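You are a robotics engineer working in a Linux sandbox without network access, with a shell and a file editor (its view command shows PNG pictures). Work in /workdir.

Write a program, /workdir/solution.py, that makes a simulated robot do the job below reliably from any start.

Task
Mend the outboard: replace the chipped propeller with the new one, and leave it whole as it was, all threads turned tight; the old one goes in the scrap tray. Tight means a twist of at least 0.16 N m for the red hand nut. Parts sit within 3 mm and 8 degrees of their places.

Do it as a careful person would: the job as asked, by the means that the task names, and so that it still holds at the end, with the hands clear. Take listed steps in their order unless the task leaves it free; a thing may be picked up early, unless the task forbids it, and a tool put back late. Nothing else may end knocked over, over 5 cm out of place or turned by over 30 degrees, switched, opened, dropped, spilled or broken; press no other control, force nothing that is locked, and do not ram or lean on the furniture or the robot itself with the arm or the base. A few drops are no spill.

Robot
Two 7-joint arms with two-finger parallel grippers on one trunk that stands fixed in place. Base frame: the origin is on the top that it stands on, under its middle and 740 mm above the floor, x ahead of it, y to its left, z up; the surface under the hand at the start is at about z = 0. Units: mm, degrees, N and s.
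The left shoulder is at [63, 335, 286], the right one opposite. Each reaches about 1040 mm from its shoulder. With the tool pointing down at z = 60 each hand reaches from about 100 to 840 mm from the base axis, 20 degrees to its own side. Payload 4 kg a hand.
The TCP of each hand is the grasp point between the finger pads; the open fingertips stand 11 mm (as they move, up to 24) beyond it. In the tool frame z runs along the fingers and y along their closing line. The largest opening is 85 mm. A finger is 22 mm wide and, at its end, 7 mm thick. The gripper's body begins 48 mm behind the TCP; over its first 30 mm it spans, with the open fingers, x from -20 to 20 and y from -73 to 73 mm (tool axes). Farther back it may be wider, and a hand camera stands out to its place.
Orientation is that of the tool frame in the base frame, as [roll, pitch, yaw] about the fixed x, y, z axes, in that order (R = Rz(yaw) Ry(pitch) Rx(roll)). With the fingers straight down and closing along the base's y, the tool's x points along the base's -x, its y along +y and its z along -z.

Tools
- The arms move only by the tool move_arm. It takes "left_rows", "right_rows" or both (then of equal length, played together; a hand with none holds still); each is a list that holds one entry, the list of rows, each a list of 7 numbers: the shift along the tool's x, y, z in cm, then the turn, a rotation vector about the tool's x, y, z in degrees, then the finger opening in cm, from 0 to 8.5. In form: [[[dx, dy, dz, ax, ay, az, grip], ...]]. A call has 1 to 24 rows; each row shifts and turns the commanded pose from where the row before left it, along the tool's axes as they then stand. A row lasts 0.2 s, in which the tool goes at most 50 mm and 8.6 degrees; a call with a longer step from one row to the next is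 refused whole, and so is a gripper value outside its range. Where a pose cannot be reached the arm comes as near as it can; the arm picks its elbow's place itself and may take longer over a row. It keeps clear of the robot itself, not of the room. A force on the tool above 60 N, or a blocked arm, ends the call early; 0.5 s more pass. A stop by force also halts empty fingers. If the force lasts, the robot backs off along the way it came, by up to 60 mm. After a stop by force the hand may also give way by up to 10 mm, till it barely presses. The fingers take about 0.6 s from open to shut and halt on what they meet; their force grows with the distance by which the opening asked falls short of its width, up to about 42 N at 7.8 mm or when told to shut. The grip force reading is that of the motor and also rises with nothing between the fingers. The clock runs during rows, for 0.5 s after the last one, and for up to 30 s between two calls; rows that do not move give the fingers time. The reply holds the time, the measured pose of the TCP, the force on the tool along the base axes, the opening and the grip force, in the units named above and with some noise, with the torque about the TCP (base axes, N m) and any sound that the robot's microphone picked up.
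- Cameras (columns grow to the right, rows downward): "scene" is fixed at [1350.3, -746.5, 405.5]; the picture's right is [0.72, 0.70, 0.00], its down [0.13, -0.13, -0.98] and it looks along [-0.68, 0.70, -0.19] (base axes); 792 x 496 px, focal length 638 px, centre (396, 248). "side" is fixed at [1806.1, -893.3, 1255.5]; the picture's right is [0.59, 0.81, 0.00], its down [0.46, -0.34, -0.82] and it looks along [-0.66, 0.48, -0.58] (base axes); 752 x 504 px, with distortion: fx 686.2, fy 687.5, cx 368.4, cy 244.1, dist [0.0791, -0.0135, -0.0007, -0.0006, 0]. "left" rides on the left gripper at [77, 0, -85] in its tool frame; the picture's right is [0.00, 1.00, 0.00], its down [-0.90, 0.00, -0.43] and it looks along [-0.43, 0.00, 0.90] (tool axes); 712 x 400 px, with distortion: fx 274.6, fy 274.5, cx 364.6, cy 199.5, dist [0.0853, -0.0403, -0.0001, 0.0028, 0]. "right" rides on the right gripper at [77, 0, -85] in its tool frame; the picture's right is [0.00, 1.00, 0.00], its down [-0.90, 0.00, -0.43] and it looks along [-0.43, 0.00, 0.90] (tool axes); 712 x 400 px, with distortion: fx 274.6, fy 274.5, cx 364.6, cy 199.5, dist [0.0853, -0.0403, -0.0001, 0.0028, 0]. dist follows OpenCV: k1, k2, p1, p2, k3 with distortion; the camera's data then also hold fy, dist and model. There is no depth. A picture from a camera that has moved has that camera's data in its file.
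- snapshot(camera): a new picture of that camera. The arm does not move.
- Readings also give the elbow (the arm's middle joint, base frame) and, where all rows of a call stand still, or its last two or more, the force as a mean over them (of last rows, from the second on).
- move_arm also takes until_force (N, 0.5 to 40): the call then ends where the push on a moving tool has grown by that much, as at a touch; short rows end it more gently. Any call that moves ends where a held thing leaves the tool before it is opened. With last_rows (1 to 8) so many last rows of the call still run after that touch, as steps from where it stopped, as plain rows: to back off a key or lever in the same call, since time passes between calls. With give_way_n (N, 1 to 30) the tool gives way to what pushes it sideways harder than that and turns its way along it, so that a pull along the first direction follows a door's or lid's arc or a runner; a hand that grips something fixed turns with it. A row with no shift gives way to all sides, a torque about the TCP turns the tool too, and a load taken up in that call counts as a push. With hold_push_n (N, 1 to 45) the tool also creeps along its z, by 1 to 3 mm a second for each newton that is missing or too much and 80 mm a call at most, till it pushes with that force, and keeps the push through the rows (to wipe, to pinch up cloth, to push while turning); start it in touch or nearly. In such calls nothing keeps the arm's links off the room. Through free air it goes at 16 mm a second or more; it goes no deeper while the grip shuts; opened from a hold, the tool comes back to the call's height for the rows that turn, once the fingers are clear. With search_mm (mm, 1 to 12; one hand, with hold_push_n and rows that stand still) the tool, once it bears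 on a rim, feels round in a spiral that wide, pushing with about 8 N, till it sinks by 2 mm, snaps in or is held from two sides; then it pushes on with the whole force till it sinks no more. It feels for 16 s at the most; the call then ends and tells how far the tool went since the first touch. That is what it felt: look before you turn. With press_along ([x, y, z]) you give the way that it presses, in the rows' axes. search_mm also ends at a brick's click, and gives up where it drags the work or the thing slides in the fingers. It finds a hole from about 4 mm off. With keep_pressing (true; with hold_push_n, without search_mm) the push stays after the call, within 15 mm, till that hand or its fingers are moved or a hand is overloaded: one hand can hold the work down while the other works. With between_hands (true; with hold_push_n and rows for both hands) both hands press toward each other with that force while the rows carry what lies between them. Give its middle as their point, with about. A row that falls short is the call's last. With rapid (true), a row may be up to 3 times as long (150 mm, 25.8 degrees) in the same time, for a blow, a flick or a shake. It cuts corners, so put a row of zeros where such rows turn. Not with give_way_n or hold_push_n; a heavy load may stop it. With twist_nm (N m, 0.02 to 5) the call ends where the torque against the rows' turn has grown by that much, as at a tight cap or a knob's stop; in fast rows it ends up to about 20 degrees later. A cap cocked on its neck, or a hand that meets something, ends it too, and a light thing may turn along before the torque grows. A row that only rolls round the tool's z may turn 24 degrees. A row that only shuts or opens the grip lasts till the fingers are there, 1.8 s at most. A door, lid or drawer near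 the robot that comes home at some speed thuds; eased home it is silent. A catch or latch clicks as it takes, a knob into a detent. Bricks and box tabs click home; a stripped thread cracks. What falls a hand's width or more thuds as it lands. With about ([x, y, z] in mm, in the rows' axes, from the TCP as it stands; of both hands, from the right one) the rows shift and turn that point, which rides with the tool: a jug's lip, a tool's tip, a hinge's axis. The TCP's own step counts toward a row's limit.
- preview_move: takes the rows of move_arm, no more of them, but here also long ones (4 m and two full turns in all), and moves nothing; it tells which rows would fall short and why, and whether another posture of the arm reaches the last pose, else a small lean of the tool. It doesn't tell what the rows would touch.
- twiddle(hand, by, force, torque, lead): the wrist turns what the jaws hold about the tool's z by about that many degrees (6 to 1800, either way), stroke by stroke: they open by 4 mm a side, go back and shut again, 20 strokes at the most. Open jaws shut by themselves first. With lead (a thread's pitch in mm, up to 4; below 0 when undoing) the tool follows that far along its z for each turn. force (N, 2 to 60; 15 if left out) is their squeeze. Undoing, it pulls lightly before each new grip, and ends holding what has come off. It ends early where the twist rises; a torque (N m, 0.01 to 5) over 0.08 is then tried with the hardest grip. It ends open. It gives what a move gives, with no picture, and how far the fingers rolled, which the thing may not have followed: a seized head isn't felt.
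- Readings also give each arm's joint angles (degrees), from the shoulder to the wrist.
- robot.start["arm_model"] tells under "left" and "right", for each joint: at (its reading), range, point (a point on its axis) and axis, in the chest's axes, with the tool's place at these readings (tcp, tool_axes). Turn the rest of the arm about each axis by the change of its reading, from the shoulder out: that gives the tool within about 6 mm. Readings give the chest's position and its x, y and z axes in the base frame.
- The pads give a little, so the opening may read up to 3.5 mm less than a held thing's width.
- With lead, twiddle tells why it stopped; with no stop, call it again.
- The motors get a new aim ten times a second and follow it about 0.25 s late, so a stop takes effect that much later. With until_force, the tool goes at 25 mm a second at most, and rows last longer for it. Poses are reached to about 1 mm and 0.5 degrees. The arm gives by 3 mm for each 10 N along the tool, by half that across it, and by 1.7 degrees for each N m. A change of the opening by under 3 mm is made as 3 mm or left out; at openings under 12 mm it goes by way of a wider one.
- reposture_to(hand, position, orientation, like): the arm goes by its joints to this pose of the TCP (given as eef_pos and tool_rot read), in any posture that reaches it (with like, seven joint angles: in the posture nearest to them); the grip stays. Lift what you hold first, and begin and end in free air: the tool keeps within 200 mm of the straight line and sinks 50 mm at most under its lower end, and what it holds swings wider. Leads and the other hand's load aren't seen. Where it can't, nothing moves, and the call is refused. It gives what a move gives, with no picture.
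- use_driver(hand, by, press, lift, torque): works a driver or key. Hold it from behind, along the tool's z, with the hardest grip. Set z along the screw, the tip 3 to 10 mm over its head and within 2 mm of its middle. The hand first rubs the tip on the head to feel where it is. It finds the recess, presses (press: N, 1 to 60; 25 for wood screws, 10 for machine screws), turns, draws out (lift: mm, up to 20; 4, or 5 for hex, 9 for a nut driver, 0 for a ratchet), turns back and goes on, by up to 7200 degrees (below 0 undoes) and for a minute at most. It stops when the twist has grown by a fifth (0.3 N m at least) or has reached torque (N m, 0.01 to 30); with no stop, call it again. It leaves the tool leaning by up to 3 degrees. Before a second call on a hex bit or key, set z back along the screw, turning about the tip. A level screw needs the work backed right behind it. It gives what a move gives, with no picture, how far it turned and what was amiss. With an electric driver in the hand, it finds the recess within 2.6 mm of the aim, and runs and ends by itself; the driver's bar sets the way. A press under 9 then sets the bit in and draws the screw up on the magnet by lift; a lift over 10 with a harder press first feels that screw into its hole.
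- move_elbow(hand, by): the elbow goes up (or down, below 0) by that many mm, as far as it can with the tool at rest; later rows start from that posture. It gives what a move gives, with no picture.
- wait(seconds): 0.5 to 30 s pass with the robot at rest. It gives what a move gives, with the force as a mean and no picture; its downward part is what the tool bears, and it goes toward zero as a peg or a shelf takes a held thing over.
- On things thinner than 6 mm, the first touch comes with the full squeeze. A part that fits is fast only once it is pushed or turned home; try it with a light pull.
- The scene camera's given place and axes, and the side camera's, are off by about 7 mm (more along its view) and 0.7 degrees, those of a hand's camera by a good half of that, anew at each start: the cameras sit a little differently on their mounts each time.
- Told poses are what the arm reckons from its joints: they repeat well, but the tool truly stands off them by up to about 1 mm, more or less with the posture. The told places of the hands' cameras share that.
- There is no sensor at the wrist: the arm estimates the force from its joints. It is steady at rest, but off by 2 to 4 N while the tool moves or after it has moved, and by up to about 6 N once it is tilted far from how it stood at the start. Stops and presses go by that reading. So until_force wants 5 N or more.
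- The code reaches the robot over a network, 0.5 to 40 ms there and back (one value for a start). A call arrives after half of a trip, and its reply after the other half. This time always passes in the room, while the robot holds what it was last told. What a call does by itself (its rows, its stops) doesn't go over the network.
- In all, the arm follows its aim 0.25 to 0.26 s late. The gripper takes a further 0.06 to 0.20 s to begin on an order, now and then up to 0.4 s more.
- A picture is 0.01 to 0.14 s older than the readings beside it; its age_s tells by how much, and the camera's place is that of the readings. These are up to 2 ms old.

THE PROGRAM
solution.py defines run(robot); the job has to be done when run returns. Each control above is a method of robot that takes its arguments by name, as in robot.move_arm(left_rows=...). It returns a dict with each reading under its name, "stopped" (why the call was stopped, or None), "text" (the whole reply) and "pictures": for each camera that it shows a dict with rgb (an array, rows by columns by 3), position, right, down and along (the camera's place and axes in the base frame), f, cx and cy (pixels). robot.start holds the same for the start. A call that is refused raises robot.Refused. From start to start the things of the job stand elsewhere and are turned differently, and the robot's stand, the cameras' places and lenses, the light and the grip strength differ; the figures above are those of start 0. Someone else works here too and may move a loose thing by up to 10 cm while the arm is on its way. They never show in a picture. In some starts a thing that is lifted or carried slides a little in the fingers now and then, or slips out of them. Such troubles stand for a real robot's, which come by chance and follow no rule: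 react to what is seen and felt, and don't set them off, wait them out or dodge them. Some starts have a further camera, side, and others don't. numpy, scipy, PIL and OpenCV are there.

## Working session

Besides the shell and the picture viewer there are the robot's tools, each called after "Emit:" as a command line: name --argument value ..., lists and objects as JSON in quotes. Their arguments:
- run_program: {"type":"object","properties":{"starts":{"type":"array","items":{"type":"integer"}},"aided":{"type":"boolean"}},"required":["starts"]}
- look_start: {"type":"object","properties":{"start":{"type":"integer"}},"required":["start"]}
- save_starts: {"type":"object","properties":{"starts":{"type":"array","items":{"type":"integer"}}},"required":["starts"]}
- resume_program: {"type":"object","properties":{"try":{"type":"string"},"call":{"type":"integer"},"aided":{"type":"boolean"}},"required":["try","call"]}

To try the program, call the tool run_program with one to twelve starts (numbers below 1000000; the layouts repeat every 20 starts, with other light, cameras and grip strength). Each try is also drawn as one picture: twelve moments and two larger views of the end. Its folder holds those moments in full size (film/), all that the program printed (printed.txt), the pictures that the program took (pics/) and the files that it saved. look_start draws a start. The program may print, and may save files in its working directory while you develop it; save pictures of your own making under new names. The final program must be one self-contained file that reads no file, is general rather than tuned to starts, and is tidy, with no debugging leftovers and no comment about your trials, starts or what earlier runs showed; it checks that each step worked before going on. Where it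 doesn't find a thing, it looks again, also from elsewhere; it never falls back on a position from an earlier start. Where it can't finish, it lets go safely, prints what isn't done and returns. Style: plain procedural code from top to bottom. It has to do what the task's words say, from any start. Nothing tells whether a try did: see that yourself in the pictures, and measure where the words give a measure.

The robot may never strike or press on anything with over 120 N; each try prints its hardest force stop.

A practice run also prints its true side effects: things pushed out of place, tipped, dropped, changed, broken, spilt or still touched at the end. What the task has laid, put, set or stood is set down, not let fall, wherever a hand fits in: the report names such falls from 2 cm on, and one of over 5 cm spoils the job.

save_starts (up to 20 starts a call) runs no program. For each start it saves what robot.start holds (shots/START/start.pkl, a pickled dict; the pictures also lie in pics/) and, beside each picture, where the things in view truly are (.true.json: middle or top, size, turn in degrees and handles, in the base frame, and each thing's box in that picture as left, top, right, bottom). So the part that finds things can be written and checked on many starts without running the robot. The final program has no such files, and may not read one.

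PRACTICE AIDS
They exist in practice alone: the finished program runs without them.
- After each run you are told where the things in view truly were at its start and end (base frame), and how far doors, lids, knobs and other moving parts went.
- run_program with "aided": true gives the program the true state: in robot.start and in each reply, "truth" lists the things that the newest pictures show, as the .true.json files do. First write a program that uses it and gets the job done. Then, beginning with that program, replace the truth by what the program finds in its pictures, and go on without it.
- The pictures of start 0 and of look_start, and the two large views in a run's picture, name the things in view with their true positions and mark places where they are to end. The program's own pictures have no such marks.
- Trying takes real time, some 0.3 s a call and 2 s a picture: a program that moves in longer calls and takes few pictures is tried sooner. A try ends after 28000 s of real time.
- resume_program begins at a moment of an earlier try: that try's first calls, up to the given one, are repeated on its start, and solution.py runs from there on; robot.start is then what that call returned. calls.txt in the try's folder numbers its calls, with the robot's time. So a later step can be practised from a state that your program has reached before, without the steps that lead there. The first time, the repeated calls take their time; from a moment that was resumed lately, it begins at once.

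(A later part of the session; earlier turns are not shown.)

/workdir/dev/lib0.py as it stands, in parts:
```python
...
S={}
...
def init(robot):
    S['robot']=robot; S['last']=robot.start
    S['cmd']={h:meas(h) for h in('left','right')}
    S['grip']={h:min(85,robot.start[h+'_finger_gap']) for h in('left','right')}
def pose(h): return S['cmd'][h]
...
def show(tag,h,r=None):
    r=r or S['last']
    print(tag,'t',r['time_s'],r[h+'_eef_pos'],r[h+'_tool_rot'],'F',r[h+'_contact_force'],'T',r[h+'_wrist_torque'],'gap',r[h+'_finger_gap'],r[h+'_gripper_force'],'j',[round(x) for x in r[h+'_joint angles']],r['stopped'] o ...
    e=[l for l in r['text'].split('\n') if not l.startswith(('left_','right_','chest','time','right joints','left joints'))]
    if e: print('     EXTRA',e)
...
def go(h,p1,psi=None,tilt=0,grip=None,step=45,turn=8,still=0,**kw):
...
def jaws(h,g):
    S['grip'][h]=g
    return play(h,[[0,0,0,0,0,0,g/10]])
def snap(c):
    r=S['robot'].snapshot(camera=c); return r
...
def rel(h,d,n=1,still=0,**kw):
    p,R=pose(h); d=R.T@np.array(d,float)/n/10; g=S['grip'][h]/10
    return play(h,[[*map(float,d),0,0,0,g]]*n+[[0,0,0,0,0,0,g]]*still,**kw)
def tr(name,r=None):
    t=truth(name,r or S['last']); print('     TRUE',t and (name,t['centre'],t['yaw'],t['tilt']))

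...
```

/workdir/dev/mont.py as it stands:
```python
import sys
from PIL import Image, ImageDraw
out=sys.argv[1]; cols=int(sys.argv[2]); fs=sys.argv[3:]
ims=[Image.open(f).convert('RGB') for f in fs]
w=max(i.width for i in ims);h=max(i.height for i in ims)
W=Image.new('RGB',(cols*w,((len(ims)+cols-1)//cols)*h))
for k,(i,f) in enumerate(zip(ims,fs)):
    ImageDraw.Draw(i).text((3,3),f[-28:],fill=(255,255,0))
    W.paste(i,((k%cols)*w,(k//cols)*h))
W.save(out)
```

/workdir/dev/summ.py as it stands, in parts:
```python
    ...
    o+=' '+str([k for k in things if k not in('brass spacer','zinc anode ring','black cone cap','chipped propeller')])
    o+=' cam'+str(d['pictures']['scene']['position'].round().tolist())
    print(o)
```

View /workdir/dev/m.png

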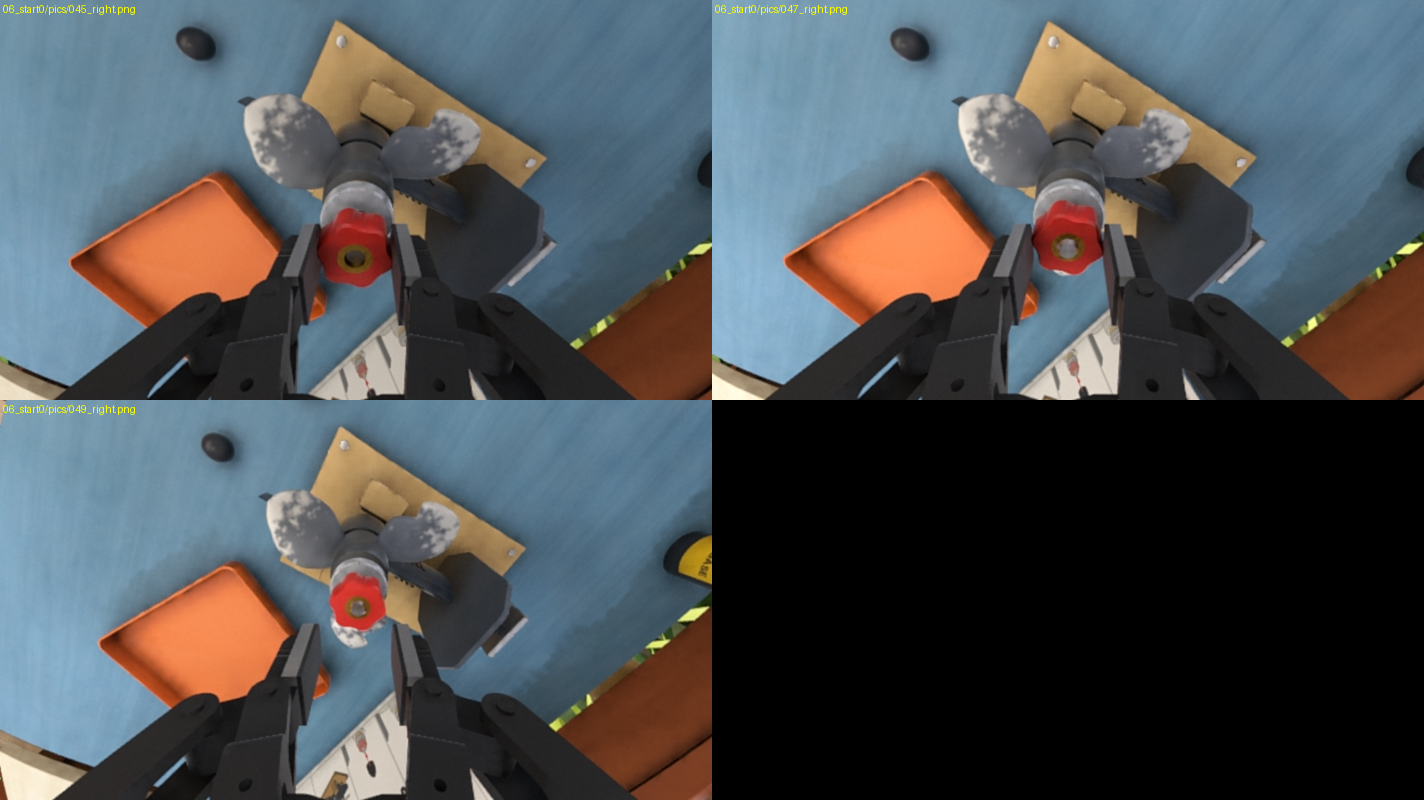

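```bash
cd /workdir; sed -i "s/S\['grip'\]\[h\]=S\['last'\]\[h+'_finger_gap'\]; return/S['grip'][h]=0 if S['last'][h+'_gripper_force']>10 else S['last'][h+'_finger_gap']; return/" dev/lib0.py; cat dev/lib0.py > solution.py; cat >> solution.py <<'E'
def setdown(h,xy,name,z0):
    go(h,[*pose(h)[0][:2],300],step=10); go(h,[*xy,300],40); go(h,[*xy,z0+12]); 
    go(h,[*xy,z0-8],step=2,until_force=5); show('touch '+name,h); snap(h)
    jaws(h,60); go(h,[*xy,80]); snap(h); tr(name); go(h,[*xy,300])
def run(robot):
    init(robot)
    h='right'; sh=np.array([550,30.]); psi=40
    S['grip'][h]=0
    go(h,[*sh,275],step=5); show('up',h); snap(h)
    setdown(h,[630,-150],'red hand nut',25)
    for name,z,xy in [('zinc anode ring',206.5,[540,-230]),('brass spacer',195.7,[620,-230])]:
        go(h,[*sh,300],psi); go(h,[*sh,z],step=20,still=1); show('at',h)
        jaws(h,0); show('shut',h); snap(h)
        for i in range(5):
            rel(h,[0,0,10],4,2); show('pull',h); tr(name)
        snap(h)
        setdown(h,xy,name,25)
    go(h,[*sh,300],psi,grip=70); go(h,[*sh,260]); snap(h);  go(h,[*sh,180],step=20,still=1); show('at',h)
    jaws(h,0); show('shut',h); snap(h)
    for i in range(6):
        rel(h,[0,0,20],6,2); show('pull',h); tr('chipped propeller')
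    snap(h)
E
cat runs/006_start0/calls.txt | tail -8
```

```text
30 281.9 s twiddle
31 282.9 s move_arm
32 292.3 s twiddle
33 292.3 s snapshot
34 293.8 s move_arm
35 293.9 s snapshot
36 296.4 s move_arm
37 296.4 s snapshot
```

Emit:
resume_program --try "006_start0" --call 32 --aided true

```text
start 0: the program ran to its end; ended at 382 s after 62 calls; force stops 0; side effects: prop worn is still touched; picture: runs/007_start0/film.png
truly, at the start (base frame, mm): new propeller middle [406.0, -156.0, 26.0], turned 26.0 degrees; brass spacer middle [550.0, 30.0, 176.0], turned 0.0 degrees; zinc anode ring middle [550.0, 30.0, 188.0], turned 0.0 degrees; red hand nut middle [550.0, 30.0, 201.0], turned 0.0 degrees; black cone cap middle [550.0, 30.0, 225.0], turned 0.0 degrees; chipped propeller middle [554.0, 16.0, 144.0], turned 0.0 degrees; scrap tray top [825.0, -54.0, 4.0], turned -31.0 degrees; gear oil bottle middle [370.0, 410.0, 96.0], turned 0.0 degrees
truly, at the end (base frame, mm): new propeller middle [406.0, -156.0, 26.0], turned 26.0 degrees; brass spacer middle [621.0, -229.0, 6.0], turned -2.0 degrees; zinc anode ring middle [540.0, -230.0, 6.0], turned -1.0 degrees; red hand nut middle [631.0, -149.0, 8.0], turned -4.0 degrees; black cone cap middle [550.0, -151.0, 15.0], turned 0.0 degrees; chipped propeller middle [553.0, 16.0, 263.0], turned 0.0 degrees; scrap tray top [825.0, -54.0, 4.0], turned -31.0 degrees; gear oil bottle middle [370.0, 410.0, 96.0], turned 0.0 degrees; marine grease tub middle [250.0, 390.0, 40.0], turned 0.0 degrees; scrap tray middle [825.0, -54.0, 15.0], turned -31.0 degrees
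81, 0] 
     TRUE ('brass spacer', [550.0, 31.0, 206.0], -1.0, 0)
pull t 350.3 [548.9, 29.9, 235.6] [179.9, 0.0, 40.0] F [1.3, 1.4, -0.2] T [-0.18, 0.15, -0.14] gap 29.1 41.9 j [33, 45, -8, 53, 6, 83, 0] 
     TRUE ('brass spacer', [549.0, 30.0, 216.0], -1.0, 0)
pull t 352.0 [549.0, 29.9, 245.5] [179.9, 0.0, 40.0] F [1.3, 0.7, -0.1] T [-0.02, 0.09, -0.06] gap 29.1 41.7 j [33, 45, -8, 51, 6, 84, 0] 
     TRUE ('brass spacer', [550.0, 31.0, 226.0], -1.0, 0)
touch brass spacer t 359.7 [620.1, -229.5, 25.5] [179.9, 0.0, 40.0] F [0.9, 0.9, -0.2] T [-0.13, 0.17, -0.04] gap 29.1 41.7 j [6, 53, -7, 79, 7, 49, 25] stopped in row 10 (right hand): the force on the tool changed by as much as was asked; the commanded pose now lies on the row's line, as far along as the tool got
     EXTRA ["stopped in row 10 (right hand): the force on the tool changed by as much as was asked; the commanded pose now lies on the row's line, as far along as the tool got"]
     TRUE ('brass spacer', [621.0, -229.0, 6.0], -2.0, 0)
at t 367.7 [548.6, 28.7, 180.4] [179.9, -0.1, 40.0] F [-0.7, 1.6, 0.2] T [-0.31, -0.11, -0.02] gap 70.4 0.0 j [32, 47, -8, 60, 6, 74, 0] 
shut t 369.3 [548.5, 28.7, 180.3] [179.9, -0.1, 40.0] F [-0.8, 1.8, 0.4] T [-0.33, -0.15, -0.02] gap 44.3 42.1 j [32, 47, -8, 60, 6, 74, 0] 
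pull t 371.4 [549.1, 29.3, 200.5] [179.9, -0.1, 40.0] F [1.1, 1.3, -3.3] T [-0.27, 0.14, -0.18] gap 44.3 42.3 j [33, 46, -8, 57, 6, 77, 0] 
     TRUE ('chipped propeller', [554.0, 17.0, 164.0], 0.0, 0)
pull t 373.6 [549.1, 29.1, 219.7] [179.9, -0.1, 40.0] F [0.9, 0.0, -3.2] T [0.05, 0.19, -0.08] gap 44.3 41.4 j [33, 45, -8, 55, 6, 80, 0] 
     TRUE ('chipped propeller', [554.0, 17.0, 183.0], 0.0, 0)
pull t 375.7 [549.1, 29.1, 239.4] [179.9, -0.1, 40.0] F [0.6, 0.7, -3.0] T [-0.18, 0.11, -0.15] gap 44.3 41.9 j [33, 45, -8, 52, 6, 83, 0] 
     TRUE ('chipped propeller', [554.0, 17.0, 203.0], 0.0, 0)
pull t 377.8 [549.0, 29.0, 259.4] [179.9, -0.1, 40.0] F [0.1, 0.1, -3.0] T [0.01, -0.04, -0.17] gap 44.3 41.8 j [33, 44, -8, 49, 6, 86, 1] 
     TRUE ('chipped propeller', [554.0, 16.0, 223.0], 0.0, 0)
pull t 380.0 [549.0, 28.8, 279.2] [179.9, -0.1, 40.0] F [0.0, 0.2, -2.8] T [0.02, 0.07, -0.07] gap 44.3 41.3 j [33, 44, -8, 46, 6, 90, 1] 
     TRUE ('chipped propeller', [554.0, 16.0, 243.0], 0.0, 0)
pull t 382.1 [548.4, 28.9, 298.6] [179.9, -0.1, 40.0] F [0.6, 0.0, -3.1] T [0.02, 0.14, -0.14] gap 44.3 41.6 j [33, 44, -8, 42, 6, 94, 1] 
     TRUE ('chipped propeller', [553.0, 16.0, 263.0], 0.0, 0)
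```

```bash
cd /workdir; d=$(ls -d runs/* | tail -1); grep -v EXTRA $d/printed.txt | cut -c1-170 | head -30;python3 dev/mont.py dev/m.png 3 $(ls $d/pics/*right.png | tail -15)
```

```text
up t 294.6 [549.1, 30.5, 274.6] [179.9, 0.1, -150.0] F [0.5, 1.2, 0.2] T [-0.16, 0.01, -0.11] gap 32.9 41.9 j [23, 49, -40, 46, 29, 92, 160] 
touch red hand nut t 305.0 [630.6, -149.3, 25.7] [-179.9, 0.0, 40.3] F [1.1, 0.9, 0.9] T [-0.12, 0.05, 0.04] gap 32.9 42.0 j [14, 56, -6, 71, 6, 53, 19] stopped in row 9 
     TRUE ('red hand nut', [631.0, -149.0, 8.0], -4.0, 0)
at t 314.1 [550.4, 31.3, 206.4] [179.9, 0.0, 40.1] F [1.0, 1.3, 0.3] T [-0.12, 0.18, -0.1] gap 60.1 0.1 j [33, 46, -7, 56, 6, 78, 1] 
shut t 315.8 [550.4, 31.3, 206.2] [179.9, 0.0, 39.7] F [1.6, 1.4, 0.5] T [-0.19, 0.23, -0.08] gap 38.4 41.4 j [33, 46, -7, 56, 6, 78, 0] 
pull t 317.5 [550.0, 31.0, 216.1] [179.9, 0.0, 39.7] F [1.7, 1.7, -1.0] T [-0.31, 0.21, -0.12] gap 38.4 42.0 j [33, 46, -7, 55, 5, 80, 0] 
     TRUE ('zinc anode ring', [549.0, 30.0, 198.0], -1.0, 0)
pull t 319.2 [550.0, 30.9, 226.3] [179.9, 0.1, 39.7] F [1.5, 1.1, -0.8] T [-0.14, 0.19, -0.1] gap 38.4 41.7 j [33, 45, -7, 53, 5, 82, 0] 
     TRUE ('zinc anode ring', [549.0, 30.0, 208.0], -1.0, 0)
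pull t 321.0 [550.1, 30.7, 236.6] [179.9, 0.1, 39.7] F [1.7, 0.8, -0.8] T [-0.02, 0.1, -0.14] gap 38.4 41.4 j [33, 45, -7, 52, 5, 83, 0] 
     TRUE ('zinc anode ring', [549.0, 30.0, 218.0], -1.0, 0)
pull t 322.7 [550.3, 30.7, 245.7] [179.9, 0.1, 39.7] F [1.6, 1.1, -0.8] T [-0.15, 0.17, -0.24] gap 38.4 41.5 j [33, 45, -7, 50, 5, 85, 1] 
     TRUE ('zinc anode ring', [550.0, 30.0, 227.0], -1.0, 0)
pull t 324.4 [549.7, 30.8, 256.1] [179.9, 0.0, 39.7] F [0.7, 1.5, -1.1] T [-0.21, 0.03, -0.06] gap 38.4 41.4 j [34, 45, -7, 49, 5, 86, 1] 
     TRUE ('zinc anode ring', [549.0, 30.0, 238.0], -1.0, 0)
touch zinc anode ring t 333.4 [540.0, -229.4, 24.0] [179.9, 0.1, 39.7] F [0.2, 0.5, 1.4] T [-0.11, -0.05, -0.11] gap 38.4 41.4 j [8, 46, -5, 97, 6, 38, 23] stopped in row
     TRUE ('zinc anode ring', [540.0, -230.0, 6.0], -1.0, 0)
at t 342.2 [548.9, 30.2, 195.4] [179.9, 0.0, 40.0] F [1.5, 1.4, 0.0] T [-0.2, 0.17, -0.11] gap 60.5 0.1 j [33, 46, -8, 58, 6, 76, 0] 
shut t 343.3 [549.1, 30.0, 195.4] [179.9, 0.0, 40.0] F [1.5, 0.9, -0.5] T [-0.22, 0.03, -0.09] gap 29.1 41.9 j [33, 46, -8, 58, 6, 76, 0] 
pull t 345.1 [548.8, 29.9, 205.5] [179.9, 0.0, 40.0] F [1.1, 1.2, -1.0] T [-0.16, 0.16, -0.09] gap 29.1 41.6 j [33, 46, -8, 57, 6, 78, 0] 
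     TRUE ('brass spacer', [549.0, 31.0, 186.0], -1.0, 0)
pull t 346.8 [548.6, 30.2, 215.8] [179.9, 0.0, 40.0] F [1.2, 1.0, -0.3] T [-0.12, 0.12, -0.12] gap 29.1 41.6 j [33, 46, -8, 55, 6, 80, 0] 
     TRUE ('brass spacer', [549.0, 31.0, 196.0], -1.0, 0)
pull t 348.5 [549.2, 30.2, 225.0] [179.9, 0.0, 40.0] F [0.6, 1.1, -1.1] T [-0.17, -0.01, -0.09] gap 29.1 41.7 j [33, 45, -8, 54, 6, 81, 0] 
     TRUE ('brass spacer', [550.0, 31.0, 206.0], -1.0, 0)
pull t 350.3 [548.9, 29.9, 235.6] [179.9, 0.0, 40.0] F [1.3, 1.4, -0.2] T [-0.18, 0.15, -0.14] gap 29.1 41.9 j [33, 45, -8, 53, 6, 83, 0] 
     TRUE ('brass spacer', [549.0, 30.0, 216.0], -1.0, 0)
pull t 352.0 [549.0, 29.9, 245.5] [179.9, 0.0, 40.0] F [1.3, 0.7, -0.1] T [-0.02, 0.09, -0.06] gap 29.1 41.7 j [33, 45, -8, 51, 6, 84, 0] 
     TRUE ('brass spacer', [550.0, 31.0, 226.0], -1.0, 0)
touch brass spacer t 359.7 [620.1, -229.5, 25.5] [179.9, 0.0, 40.0] F [0.9, 0.9, -0.2] T [-0.13, 0.17, -0.04] gap 29.1 41.7 j [6, 53, -7, 79, 7, 49, 25] stopped in row 10
```

View /workdir/dev/m.png

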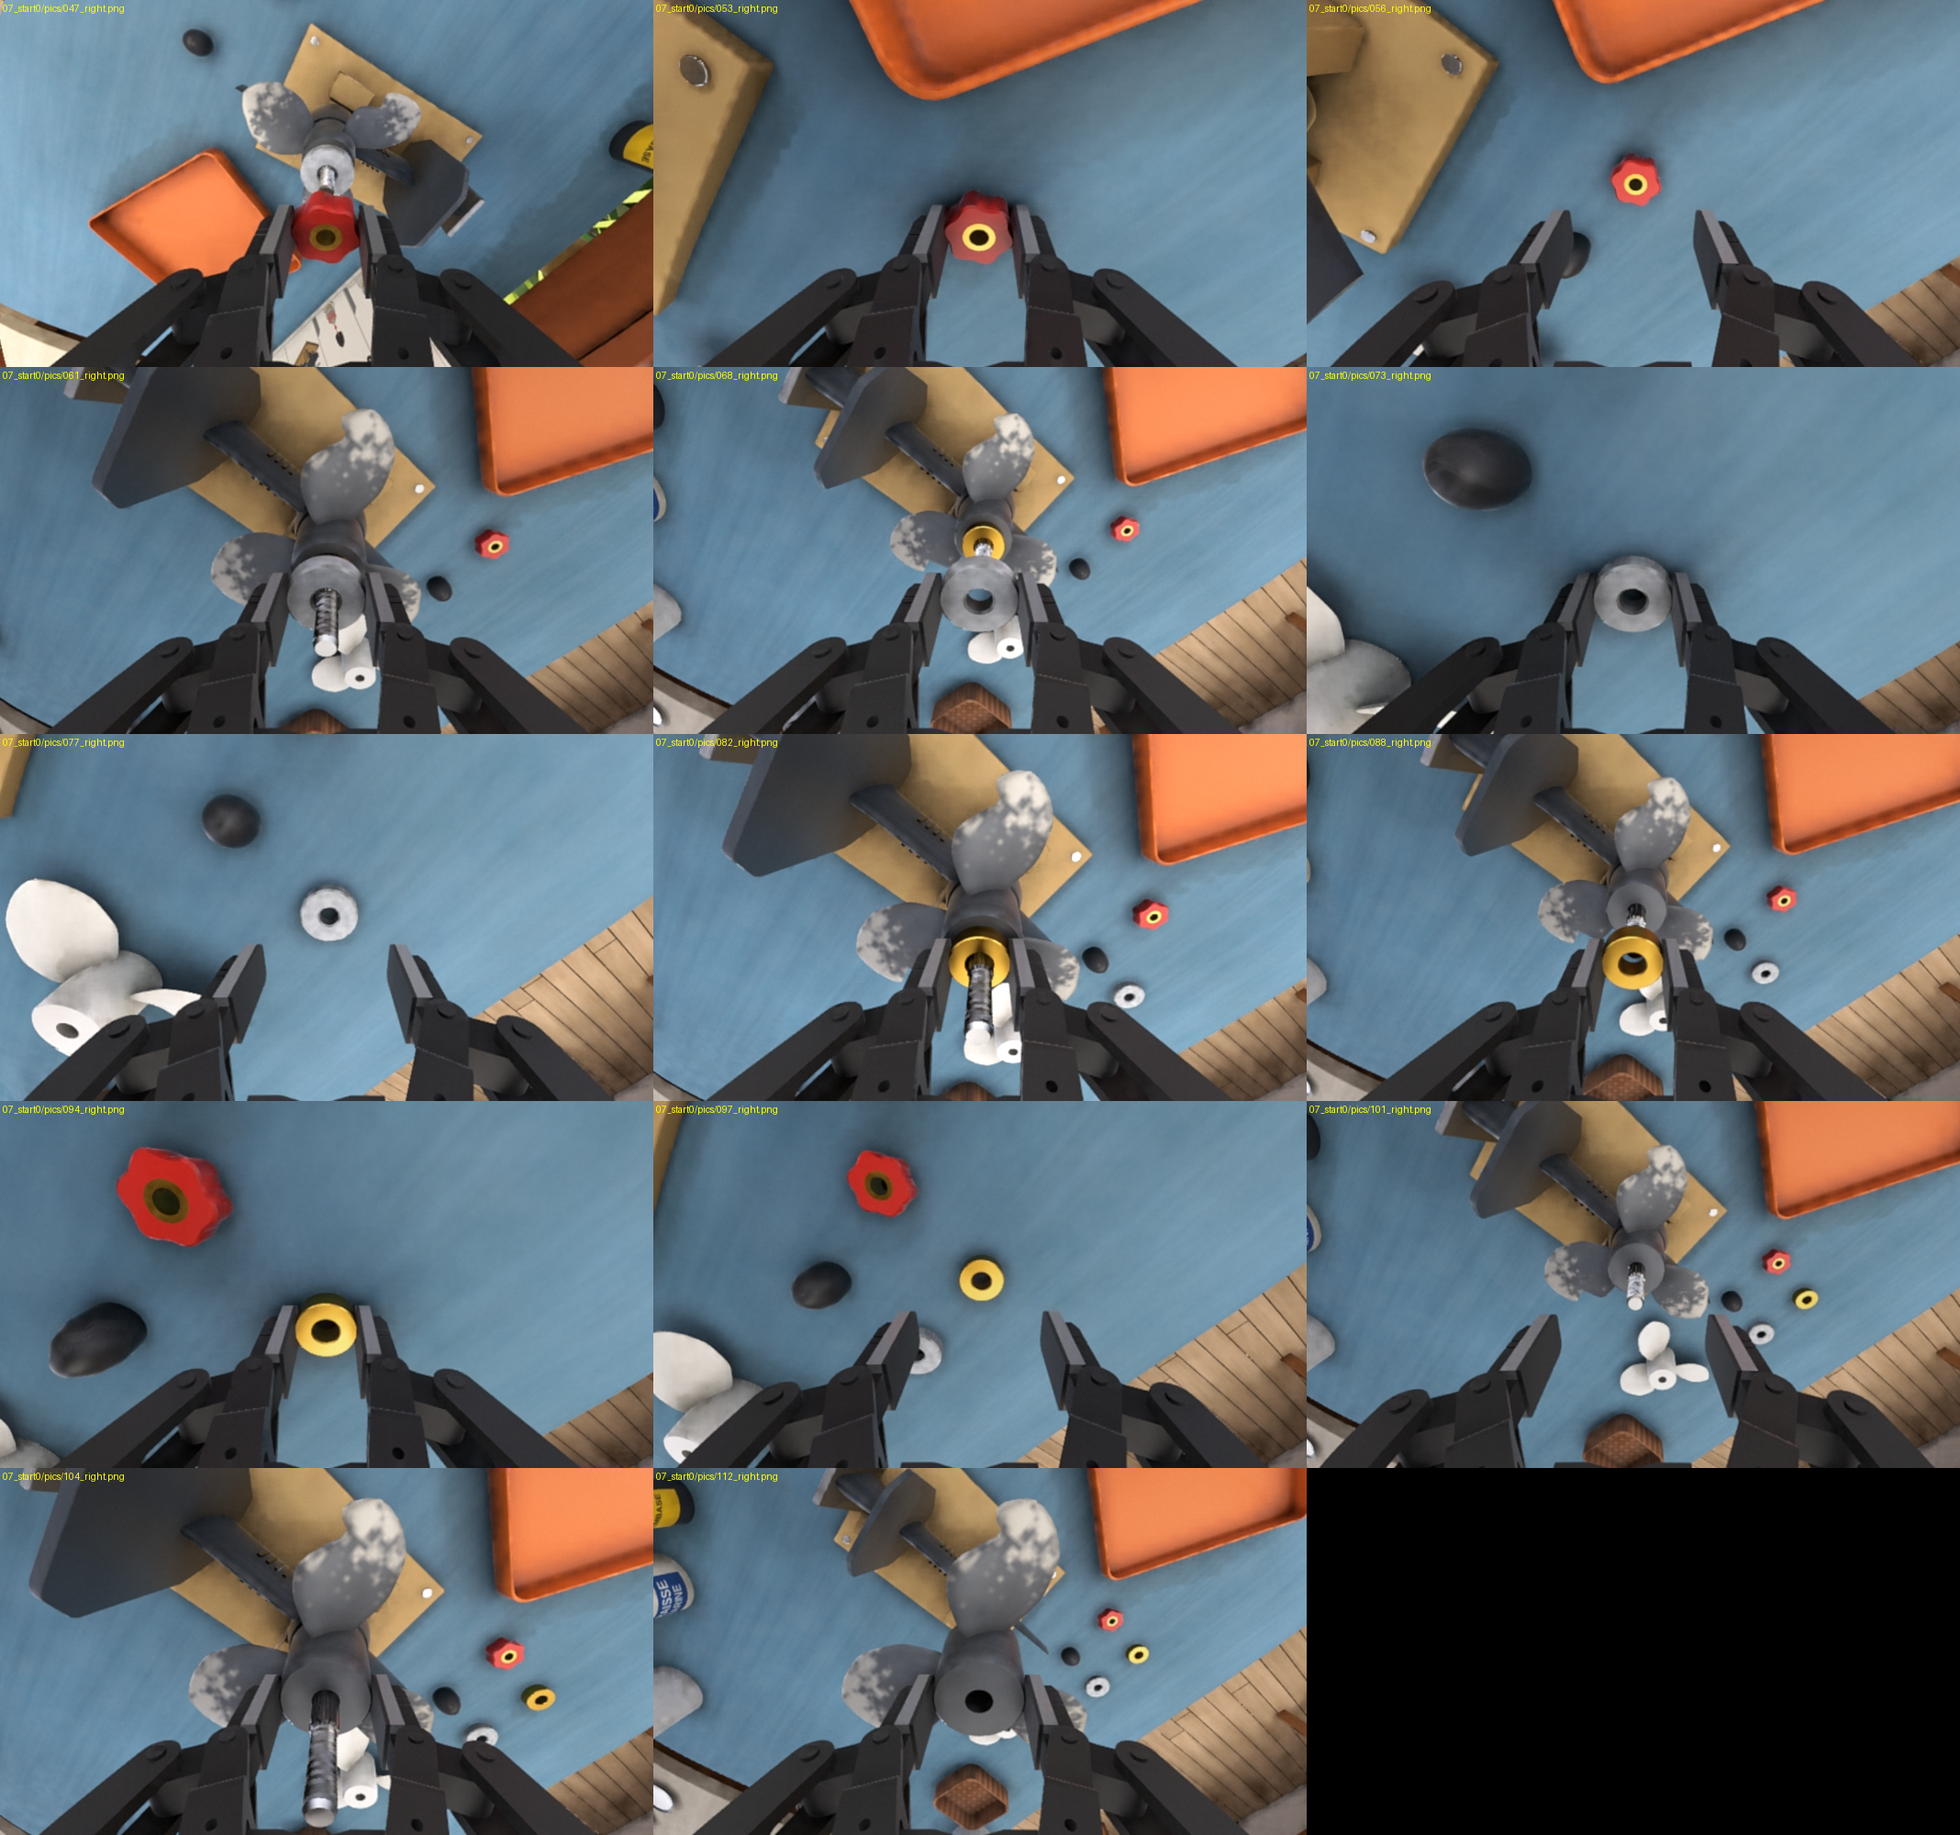

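```bash
cd /workdir; cat > dev/cam.py <<'E'
import json, numpy as np, cv2
def load(f):
    c=json.load(open(f.replace('.png','.json')))
    for k in('position','right','down','along'): c[k]=np.array(c[k],float)
    c['rgb']=cv2.imread(f)[:,:,::-1].copy(); return c
def K(c): return np.array([[c['f'],0,c['cx']],[0,c.get('fy',c['f']),c['cy']],[0,0,1.]])
def D(c): return np.array(c.get('dist',np.zeros(5)),float)
def proj(c,P):
    P=np.atleast_2d(np.array(P,float)); M=np.array([c['right'],c['down'],c['along']])
    Q=(P-c['position'])@M.T
    return cv2.projectPoints(Q,np.zeros(3),np.zeros(3),K(c),D(c))[0][:,0]
def ray(c,uv):
    n=cv2.undistortPoints(np.atleast_2d(np.array(uv,float))[:,None],K(c),D(c))[:,0]
    return np.c_[n,np.ones(len(n))]@np.array([c['right'],c['down'],c['along']])
def onz(c,uv,z):
    d=ray(c,uv); return c['position']+d*((z-c['position'][2])/d[:,2:3])
def ortho(c,xy,z,half,res):
    g=np.arange(-half,half,res)+res/2; X,Y=np.meshgrid(g,-g)
    uv=proj(c,np.c_[xy[0]+X.ravel(),xy[1]+Y.ravel(),np.full(X.size,z)]).reshape(*X.shape,2).astype(np.float32)
    return cv2.remap(c['rgb'],uv[...,0],uv[...,1],cv2.INTER_CUBIC)
E
python3 - <<'E'
import sys; sys.path.insert(0,'dev')
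from cam import *
d='runs/007_start0/pics/'
T=[]
for n,xy,z in [('047',(550,30),265),('068',(550,30),243.5),('088',(550,30),232),('112',(550,30),289),('101',(550,30),222),('104',(550,30),222),('061',(550,30),222),('082',(550,30),222)]:
    c=load(d+n+'_right.png'); o=ortho(c,xy,z,30,0.125)
    for k in range(0,480,40):
        o[k,::4]=(0,255,0); o[::4,k]=(0,255,0)
    T.append(o)
cv2.imwrite('dev/m.png',np.vstack([np.hstack(T[:4]),np.hstack(T[4:])])[:,:,::-1])
E
```

```text
(no output)
```

View /workdir/dev/m.png

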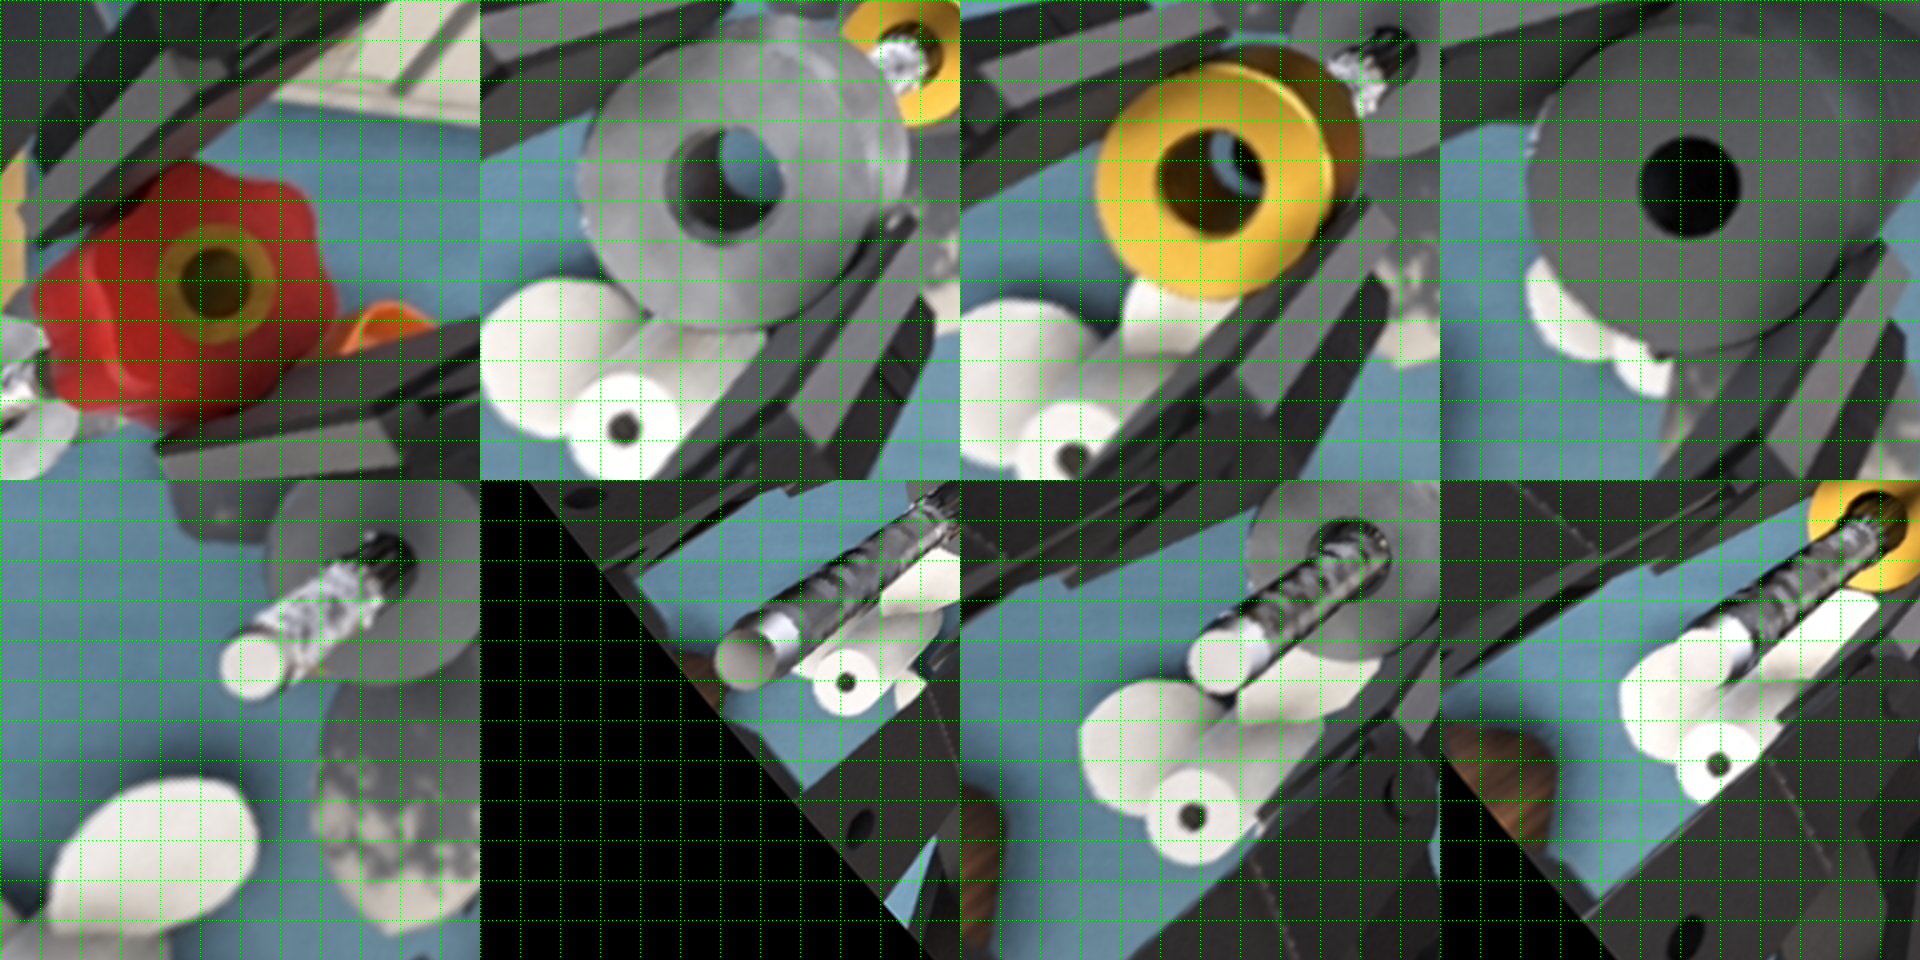

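```bash
cd /workdir; cat dev/lib0.py > solution.py; cat >> solution.py <<'E'
def run(robot):
    init(robot)
    h='right'; sh=np.array([550,30.]); psi=40
    S['grip'][h]=0
    xy=[330,130]
    go(h,[*xy,300],40); go(h,[*xy,75]); go(h,[*xy,50],step=2,until_force=5); show('touch',h); jaws(h,70); go(h,[*xy,150]); tr('chipped propeller',snap(h))
    for name,xy,zg,zt,turn in [('new propeller',[396,-145],62,180,26),('brass spacer',[621,-229],25.5,195.5,0),('zinc anode ring',[540,-230],24.5,206.5,0),('red hand nut',[631,-149],25.5,227.5,0)]:
        go(h,[*pose(h)[0][:2],300]); go(h,[*xy,300],psi+turn,grip=65); go(h,[*xy,zg],step=30,still=1); jaws(h,0); show('shut '+name,h); snap(h)
        go(h,[*xy,300],step=30); go(h,[*sh,300],psi); go(h,[*sh,zg+226],still=1); snap(h); show('above',h); tr(name)
        go(h,[*sh,zt-8],step=4,until_force=6); show('seat',h); tr(name); snap(h)
        if name!='red hand nut': jaws(h,65); tr(name)
    # own strokes
    for k in range(8):
        jaws(h,50); z=pose(h)[0][2]; go(h,[*sh,z],psi+160,turn=23); jaws(h,0); show('grip',h)
        r=go(h,[*sh,z-1.33],psi-160,turn=23,twist_nm=0.3); show('turned',h); tr('red hand nut')
        if r['stopped']: break
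    snap(h)
E
tail -3 runs/007_start0/calls.txt
```

```text
92 380.0 s move_arm
93 382.1 s move_arm
94 382.1 s snapshot
```

Emit:
resume_program --try "007_start0" --call 94 --aided true

```text
start 0: the program ran to its end; ended at 509 s after 71 calls; force stops 0; side effects: prop nut is still touched; picture: runs/008_start0/film.png
truly, at the start (base frame, mm): new propeller middle [406.0, -156.0, 26.0], turned 26.0 degrees; brass spacer middle [550.0, 30.0, 176.0], turned 0.0 degrees; zinc anode ring middle [550.0, 30.0, 188.0], turned 0.0 degrees; red hand nut middle [550.0, 30.0, 201.0], turned 0.0 degrees; black cone cap middle [550.0, 30.0, 225.0], turned 0.0 degrees; chipped propeller middle [554.0, 16.0, 144.0], turned 0.0 degrees; scrap tray top [825.0, -54.0, 4.0], turned -31.0 degrees; gear oil bottle middle [370.0, 410.0, 96.0], turned 0.0 degrees
truly, at the end (base frame, mm): new propeller middle [553.0, 16.0, 144.0], turned -5.0 degrees; brass spacer middle [661.0, -119.0, 6.0], turned 25.0 degrees; zinc anode ring middle [549.0, 30.0, 176.0], turned -5.0 degrees; red hand nut middle [550.0, 30.0, 206.0], turned 63.0 degrees; black cone cap middle [550.0, -151.0, 15.0], turned 0.0 degrees; chipped propeller middle [333.0, 117.0, 26.0], turned -2.0 degrees; scrap tray top [825.0, -53.0, 4.0], turned -31.0 degrees; scrap tray middle [825.0, -53.0, 15.0], turned -31.0 degrees; gear oil bottle middle [370.0, 410.0, 96.0], turned 0.0 degrees; marine grease tub middle [250.0, 390.0, 40.0], turned 0.0 degrees
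t 452.5 [631.6, -147.9, 25.1] [-179.6, -0.4, 40.0] F [0.7, 1.1, 0.3] T [-0.19, 0.1, -0.1] gap 32.9 42.0 j [14, 56, -6, 71, 6, 53, 19] 
above t 457.8 [550.0, 29.9, 252.2] [-179.8, -0.3, 40.0] F [0.6, 1.5, 0.1] T [-0.22, 0.03, -0.1] gap 32.9 41.5 j [33, 44, -8, 50, 5, 85, 1] 
     TRUE ('red hand nut', [550.0, 30.0, 238.0], -5.0, 0)
seat t 460.5 [550.5, 30.3, 224.5] [-179.9, -0.3, 40.0] F [0.9, -0.1, -0.6] T [0.1, 0.09, 0.03] gap 32.9 41.5 j [33, 45, -8, 54, 5, 81, 1] stopped in row 9 (right hand): the force on the tool changed by as much as was asked; the commanded pose now lies on the row's line, as far along as the tool got
     EXTRA ["stopped in row 9 (right hand): the force on the tool changed by as much as was asked; the commanded pose now lies on the row's line, as far along as the tool got"]
     TRUE ('red hand nut', [550.0, 30.0, 210.0], -5.0, 0)
grip t 466.1 [549.7, 29.8, 224.6] [179.8, -0.1, -159.9] F [1.4, 1.3, 0.3] T [-0.15, 0.07, -0.07] gap 33.5 41.5 j [15, 57, -64, 53, 49, 92, 139] 
turned t 472.1 [549.9, 29.4, 222.9] [179.9, 0.1, -119.9] F [0.9, 0.9, 0.2] T [-0.1, 0.15, 0.03] gap 33.5 41.5 j [59, 53, 60, 56, -44, 90, -133] 
     TRUE ('red hand nut', [550.0, 30.0, 209.0], 35.0, 0)
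grip t 479.6 [550.1, 29.6, 222.7] [179.8, 0.0, -159.8] F [0.7, 1.9, 0.2] T [-0.12, 0.07, 0.03] gap 32.9 42.3 j [15, 58, -66, 53, 50, 92, 139] 
turned t 485.1 [549.9, 29.9, 221.4] [179.9, -0.1, -120.2] F [0.4, 0.2, 0.7] T [-0.26, 0.0, -0.06] gap 32.9 41.7 j [60, 56, 68, 56, -50, 93, -130] 
     TRUE ('red hand nut', [550.0, 30.0, 208.0], 75.0, 0)
grip t 494.1 [549.5, 29.7, 221.4] [180.0, 0.0, -159.8] F [1.4, 1.3, 0.8] T [-0.18, 0.16, -0.07] gap 33.5 42.2 j [15, 58, -66, 53, 51, 92, 138] 
turned t 499.6 [549.7, 29.4, 220.2] [-180.0, 0.1, -120.2] F [2.6, -1.9, 0.4] T [-0.05, 0.19, 0.02] gap 33.5 41.8 j [60, 56, 68, 57, -50, 93, -130] 
     TRUE ('red hand nut', [550.0, 30.0, 206.0], 115.0, 0)
grip t 507.6 [549.3, 29.7, 220.1] [-180.0, 0.0, -160.0] F [1.6, 0.3, 0.3] T [-0.06, 0.29, -0.16] gap 34.1 42.0 j [15, 57, -64, 54, 49, 91, 139] 
turned t 509.3 [549.4, 30.2, 219.8] [-180.0, -0.2, 148.5] F [1.3, 0.5, 1.2] T [-0.14, 0.13, 0.01] gap 34.1 41.7 j [26, 48, -27, 54, 19, 82, 102] stopped in row 3 (right hand): the torque grew by the amount asked; the commanded pose is now the measured one
     EXTRA ['stopped in row 3 (right hand): the torque grew by the amount asked; the commanded pose is now the measured one']
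     TRUE ('red hand nut', [550.0, 30.0, 206.0], 63.0, 0)
```

```bash
cd /workdir; d=$(ls -d runs/* | tail -1); grep -v "EXTRA ..stopped in row[^']*\"\]" $d/printed.txt | cut -c1-200 | head -36;python3 dev/mont.py dev/m.png 3 $(ls $d/pics/*right.png | tail -12)
```

```text
touch t 386.2 [329.3, 130.6, 62.3] [-179.7, 0.1, 40.0] F [0.4, -0.1, -1.4] T [0.1, -0.05, 0.03] gap 44.0 40.7 j [54, 46, -9, 86, 8, 48, -26] stopped in row 10 (right hand): the force on the tool chang
     EXTRA ["stopped in row 10 (right hand): the force on the tool changed by as much as was asked; the commanded pose now lies on the row's line, as far along as the tool got"]
     TRUE ('chipped propeller', [333.0, 117.0, 26.0], -2.0, 0)
shut new propeller t 397.1 [396.2, -145.5, 61.8] [179.6, 0.0, 65.9] F [0.7, 2.3, 0.2] T [-0.29, 0.04, -0.11] gap 44.3 41.4 j [23, 32, -8, 117, 9, 30, 28] 
above t 402.3 [549.6, 30.0, 288.2] [179.8, -0.2, 40.0] F [0.1, 1.1, -2.7] T [-0.12, -0.09, -0.19] gap 44.0 41.8 j [35, 44, -5, 44, 4, 92, 2] 
     TRUE ('new propeller', [553.0, 17.0, 253.0], 0.0, 0)
seat t 409.2 [549.4, 29.2, 180.4] [179.8, -0.2, 40.0] F [0.4, 0.6, -1.3] T [-0.21, 0.11, -0.1] gap 43.7 38.8 j [34, 46, -5, 60, 4, 74, 2] stopped in row 5 (right hand): the force on the tool changed b
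     EXTRA ["stopped in row 5 (right hand): the force on the tool changed by as much as was asked; the commanded pose now lies on the row's line, as far along as the tool got"]
     TRUE ('new propeller', [553.0, 16.0, 145.0], -5.0, 1)
     TRUE ('new propeller', [553.0, 16.0, 144.0], -5.0, 0)
shut brass spacer t 417.1 [620.9, -228.0, 25.5] [-179.9, 0.1, 40.1] F [0.7, 1.5, 0.6] T [-0.22, 0.09, 0.0] gap 29.1 42.1 j [8, 53, -4, 78, 4, 49, 27] 
above t 422.2 [549.4, 30.8, 250.9] [179.8, 0.3, 40.1] F [0.1, 0.3, -0.2] T [-0.12, 0.0, -0.02] gap 0.0 33.6 j [34, 45, -6, 50, 4, 86, 1] 
     TRUE ('brass spacer', [661.0, -119.0, 6.0], 25.0, 0)
seat t 423.7 [549.7, 30.4, 244.6] [179.8, 0.2, 40.0] F [-0.5, 0.8, 0.9] T [-0.23, -0.03, -0.04] gap 0.0 33.9 j [34, 45, -6, 51, 4, 85, 1] stopped in row 4 (right hand): the force on the tool changed b
     EXTRA ["stopped in row 4 (right hand): the force on the tool changed by as much as was asked; the commanded pose now lies on the row's line, as far along as the tool got"]
     TRUE ('brass spacer', [661.0, -119.0, 6.0], 25.0, 0)
     TRUE ('brass spacer', [661.0, -119.0, 6.0], 25.0, 0)
shut zinc anode ring t 433.5 [540.9, -229.4, 23.6] [-179.6, -0.2, 40.0] F [0.4, 0.7, 0.3] T [-0.22, 0.08, -0.07] gap 38.1 40.7 j [8, 46, -5, 97, 5, 38, 25] 
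above t 439.7 [549.9, 29.8, 250.7] [-179.7, -0.3, 40.0] F [0.2, 1.2, -1.3] T [-0.05, -0.08, -0.04] gap 38.1 40.6 j [33, 44, -8, 50, 5, 85, 1] 
     TRUE ('zinc anode ring', [549.0, 29.0, 233.0], -3.0, 0)
seat t 442.9 [550.7, 30.3, 198.5] [-179.6, -0.3, 40.0] F [3.1, 4.0, -0.5] T [-0.11, -0.06, 0.04] gap 38.1 41.0 j [33, 46, -8, 57, 5, 77, 1] 
     TRUE ('zinc anode ring', [549.0, 30.0, 181.0], -3.0, 0)
     TRUE ('zinc anode ring', [549.0, 30.0, 176.0], -5.0, 0)
shut red hand nut t 452.5 [631.6, -147.9, 25.1] [-179.6, -0.4, 40.0] F [0.7, 1.1, 0.3] T [-0.19, 0.1, -0.1] gap 32.9 42.0 j [14, 56, -6, 71, 6, 53, 19] 
above t 457.8 [550.0, 29.9, 252.2] [-179.8, -0.3, 40.0] F [0.6, 1.5, 0.1] T [-0.22, 0.03, -0.1] gap 32.9 41.5 j [33, 44, -8, 50, 5, 85, 1] 
     TRUE ('red hand nut', [550.0, 30.0, 238.0], -5.0, 0)
seat t 460.5 [550.5, 30.3, 224.5] [-179.9, -0.3, 40.0] F [0.9, -0.1, -0.6] T [0.1, 0.09, 0.03] gap 32.9 41.5 j [33, 45, -8, 54, 5, 81, 1] stopped in row 9 (right hand): the force on the tool changed b
     EXTRA ["stopped in row 9 (right hand): the force on the tool changed by as much as was asked; the commanded pose now lies on the row's line, as far along as the tool got"]
     TRUE ('red hand nut', [550.0, 30.0, 210.0], -5.0, 0)
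grip t 466.1 [549.7, 29.8, 224.6] [179.8, -0.1, -159.9] F [1.4, 1.3, 0.3] T [-0.15, 0.07, -0.07] gap 33.5 41.5 j [15, 57, -64, 53, 49, 92, 139] 
turned t 472.1 [549.9, 29.4, 222.9] [179.9, 0.1, -119.9] F [0.9, 0.9, 0.2] T [-0.1, 0.15, 0.03] gap 33.5 41.5 j [59, 53, 60, 56, -44, 90, -133] 
     TRUE ('red hand nut', [550.0, 30.0, 209.0], 35.0, 0)
grip t 479.6 [550.1, 29.6, 222.7] [179.8, 0.0, -159.8] F [0.7, 1.9, 0.2] T [-0.12, 0.07, 0.03] gap 32.9 42.3 j [15, 58, -66, 53, 50, 92, 139] 
turned t 485.1 [549.9, 29.9, 221.4] [179.9, -0.1, -120.2] F [0.4, 0.2, 0.7] T [-0.26, 0.0, -0.06] gap 32.9 41.7 j [60, 56, 68, 56, -50, 93, -130] 
     TRUE ('red hand nut', [550.0, 30.0, 208.0], 75.0, 0)
grip t 494.1 [549.5, 29.7, 221.4] [180.0, 0.0, -159.8] F [1.4, 1.3, 0.8] T [-0.18, 0.16, -0.07] gap 33.5 42.2 j [15, 58, -66, 53, 51, 92, 138] 
```

```bash
cd /workdir; d=runs/008_start0; sed -n 95,130p $d/calls.txt | tr '\n' ';'; python3 dev/mont.py dev/m.png 3 $(ls $d/pics/*right.png | tail -13 | head -12)
```

```text
95 382.1 s move_arm;96 383.6 s move_arm;97 386.2 s move_arm;98 387.3 s move_arm;99 388.2 s move_arm;100 388.3 s snapshot;101 389.8 s move_arm;102 392.4 s move_arm;103 395.5 s move_arm;104 397.1 s move_arm;105 397.2 s snapshot;106 399.4 s move_arm;107 401.4 s move_arm;108 402.3 s move_arm;109 402.3 s snapshot;110 407.6 s move_arm;111 409.2 s move_arm;112 409.2 s snapshot;113 410.1 s move_arm;114 411.3 s move_arm;115 413.0 s move_arm;116 415.7 s move_arm;117 417.1 s move_arm;118 417.1 s snapshot;119 419.6 s move_arm;120 420.7 s move_arm;121 422.2 s move_arm;122 422.2 s snapshot;123 423.7 s move_arm;124 423.7 s snapshot;125 425.0 s move_arm;126 426.0 s move_arm;127 428.4 s move_arm;128 431.9 s move_arm;129 433.5 s move_arm;130 433.6 s snapshot;
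```

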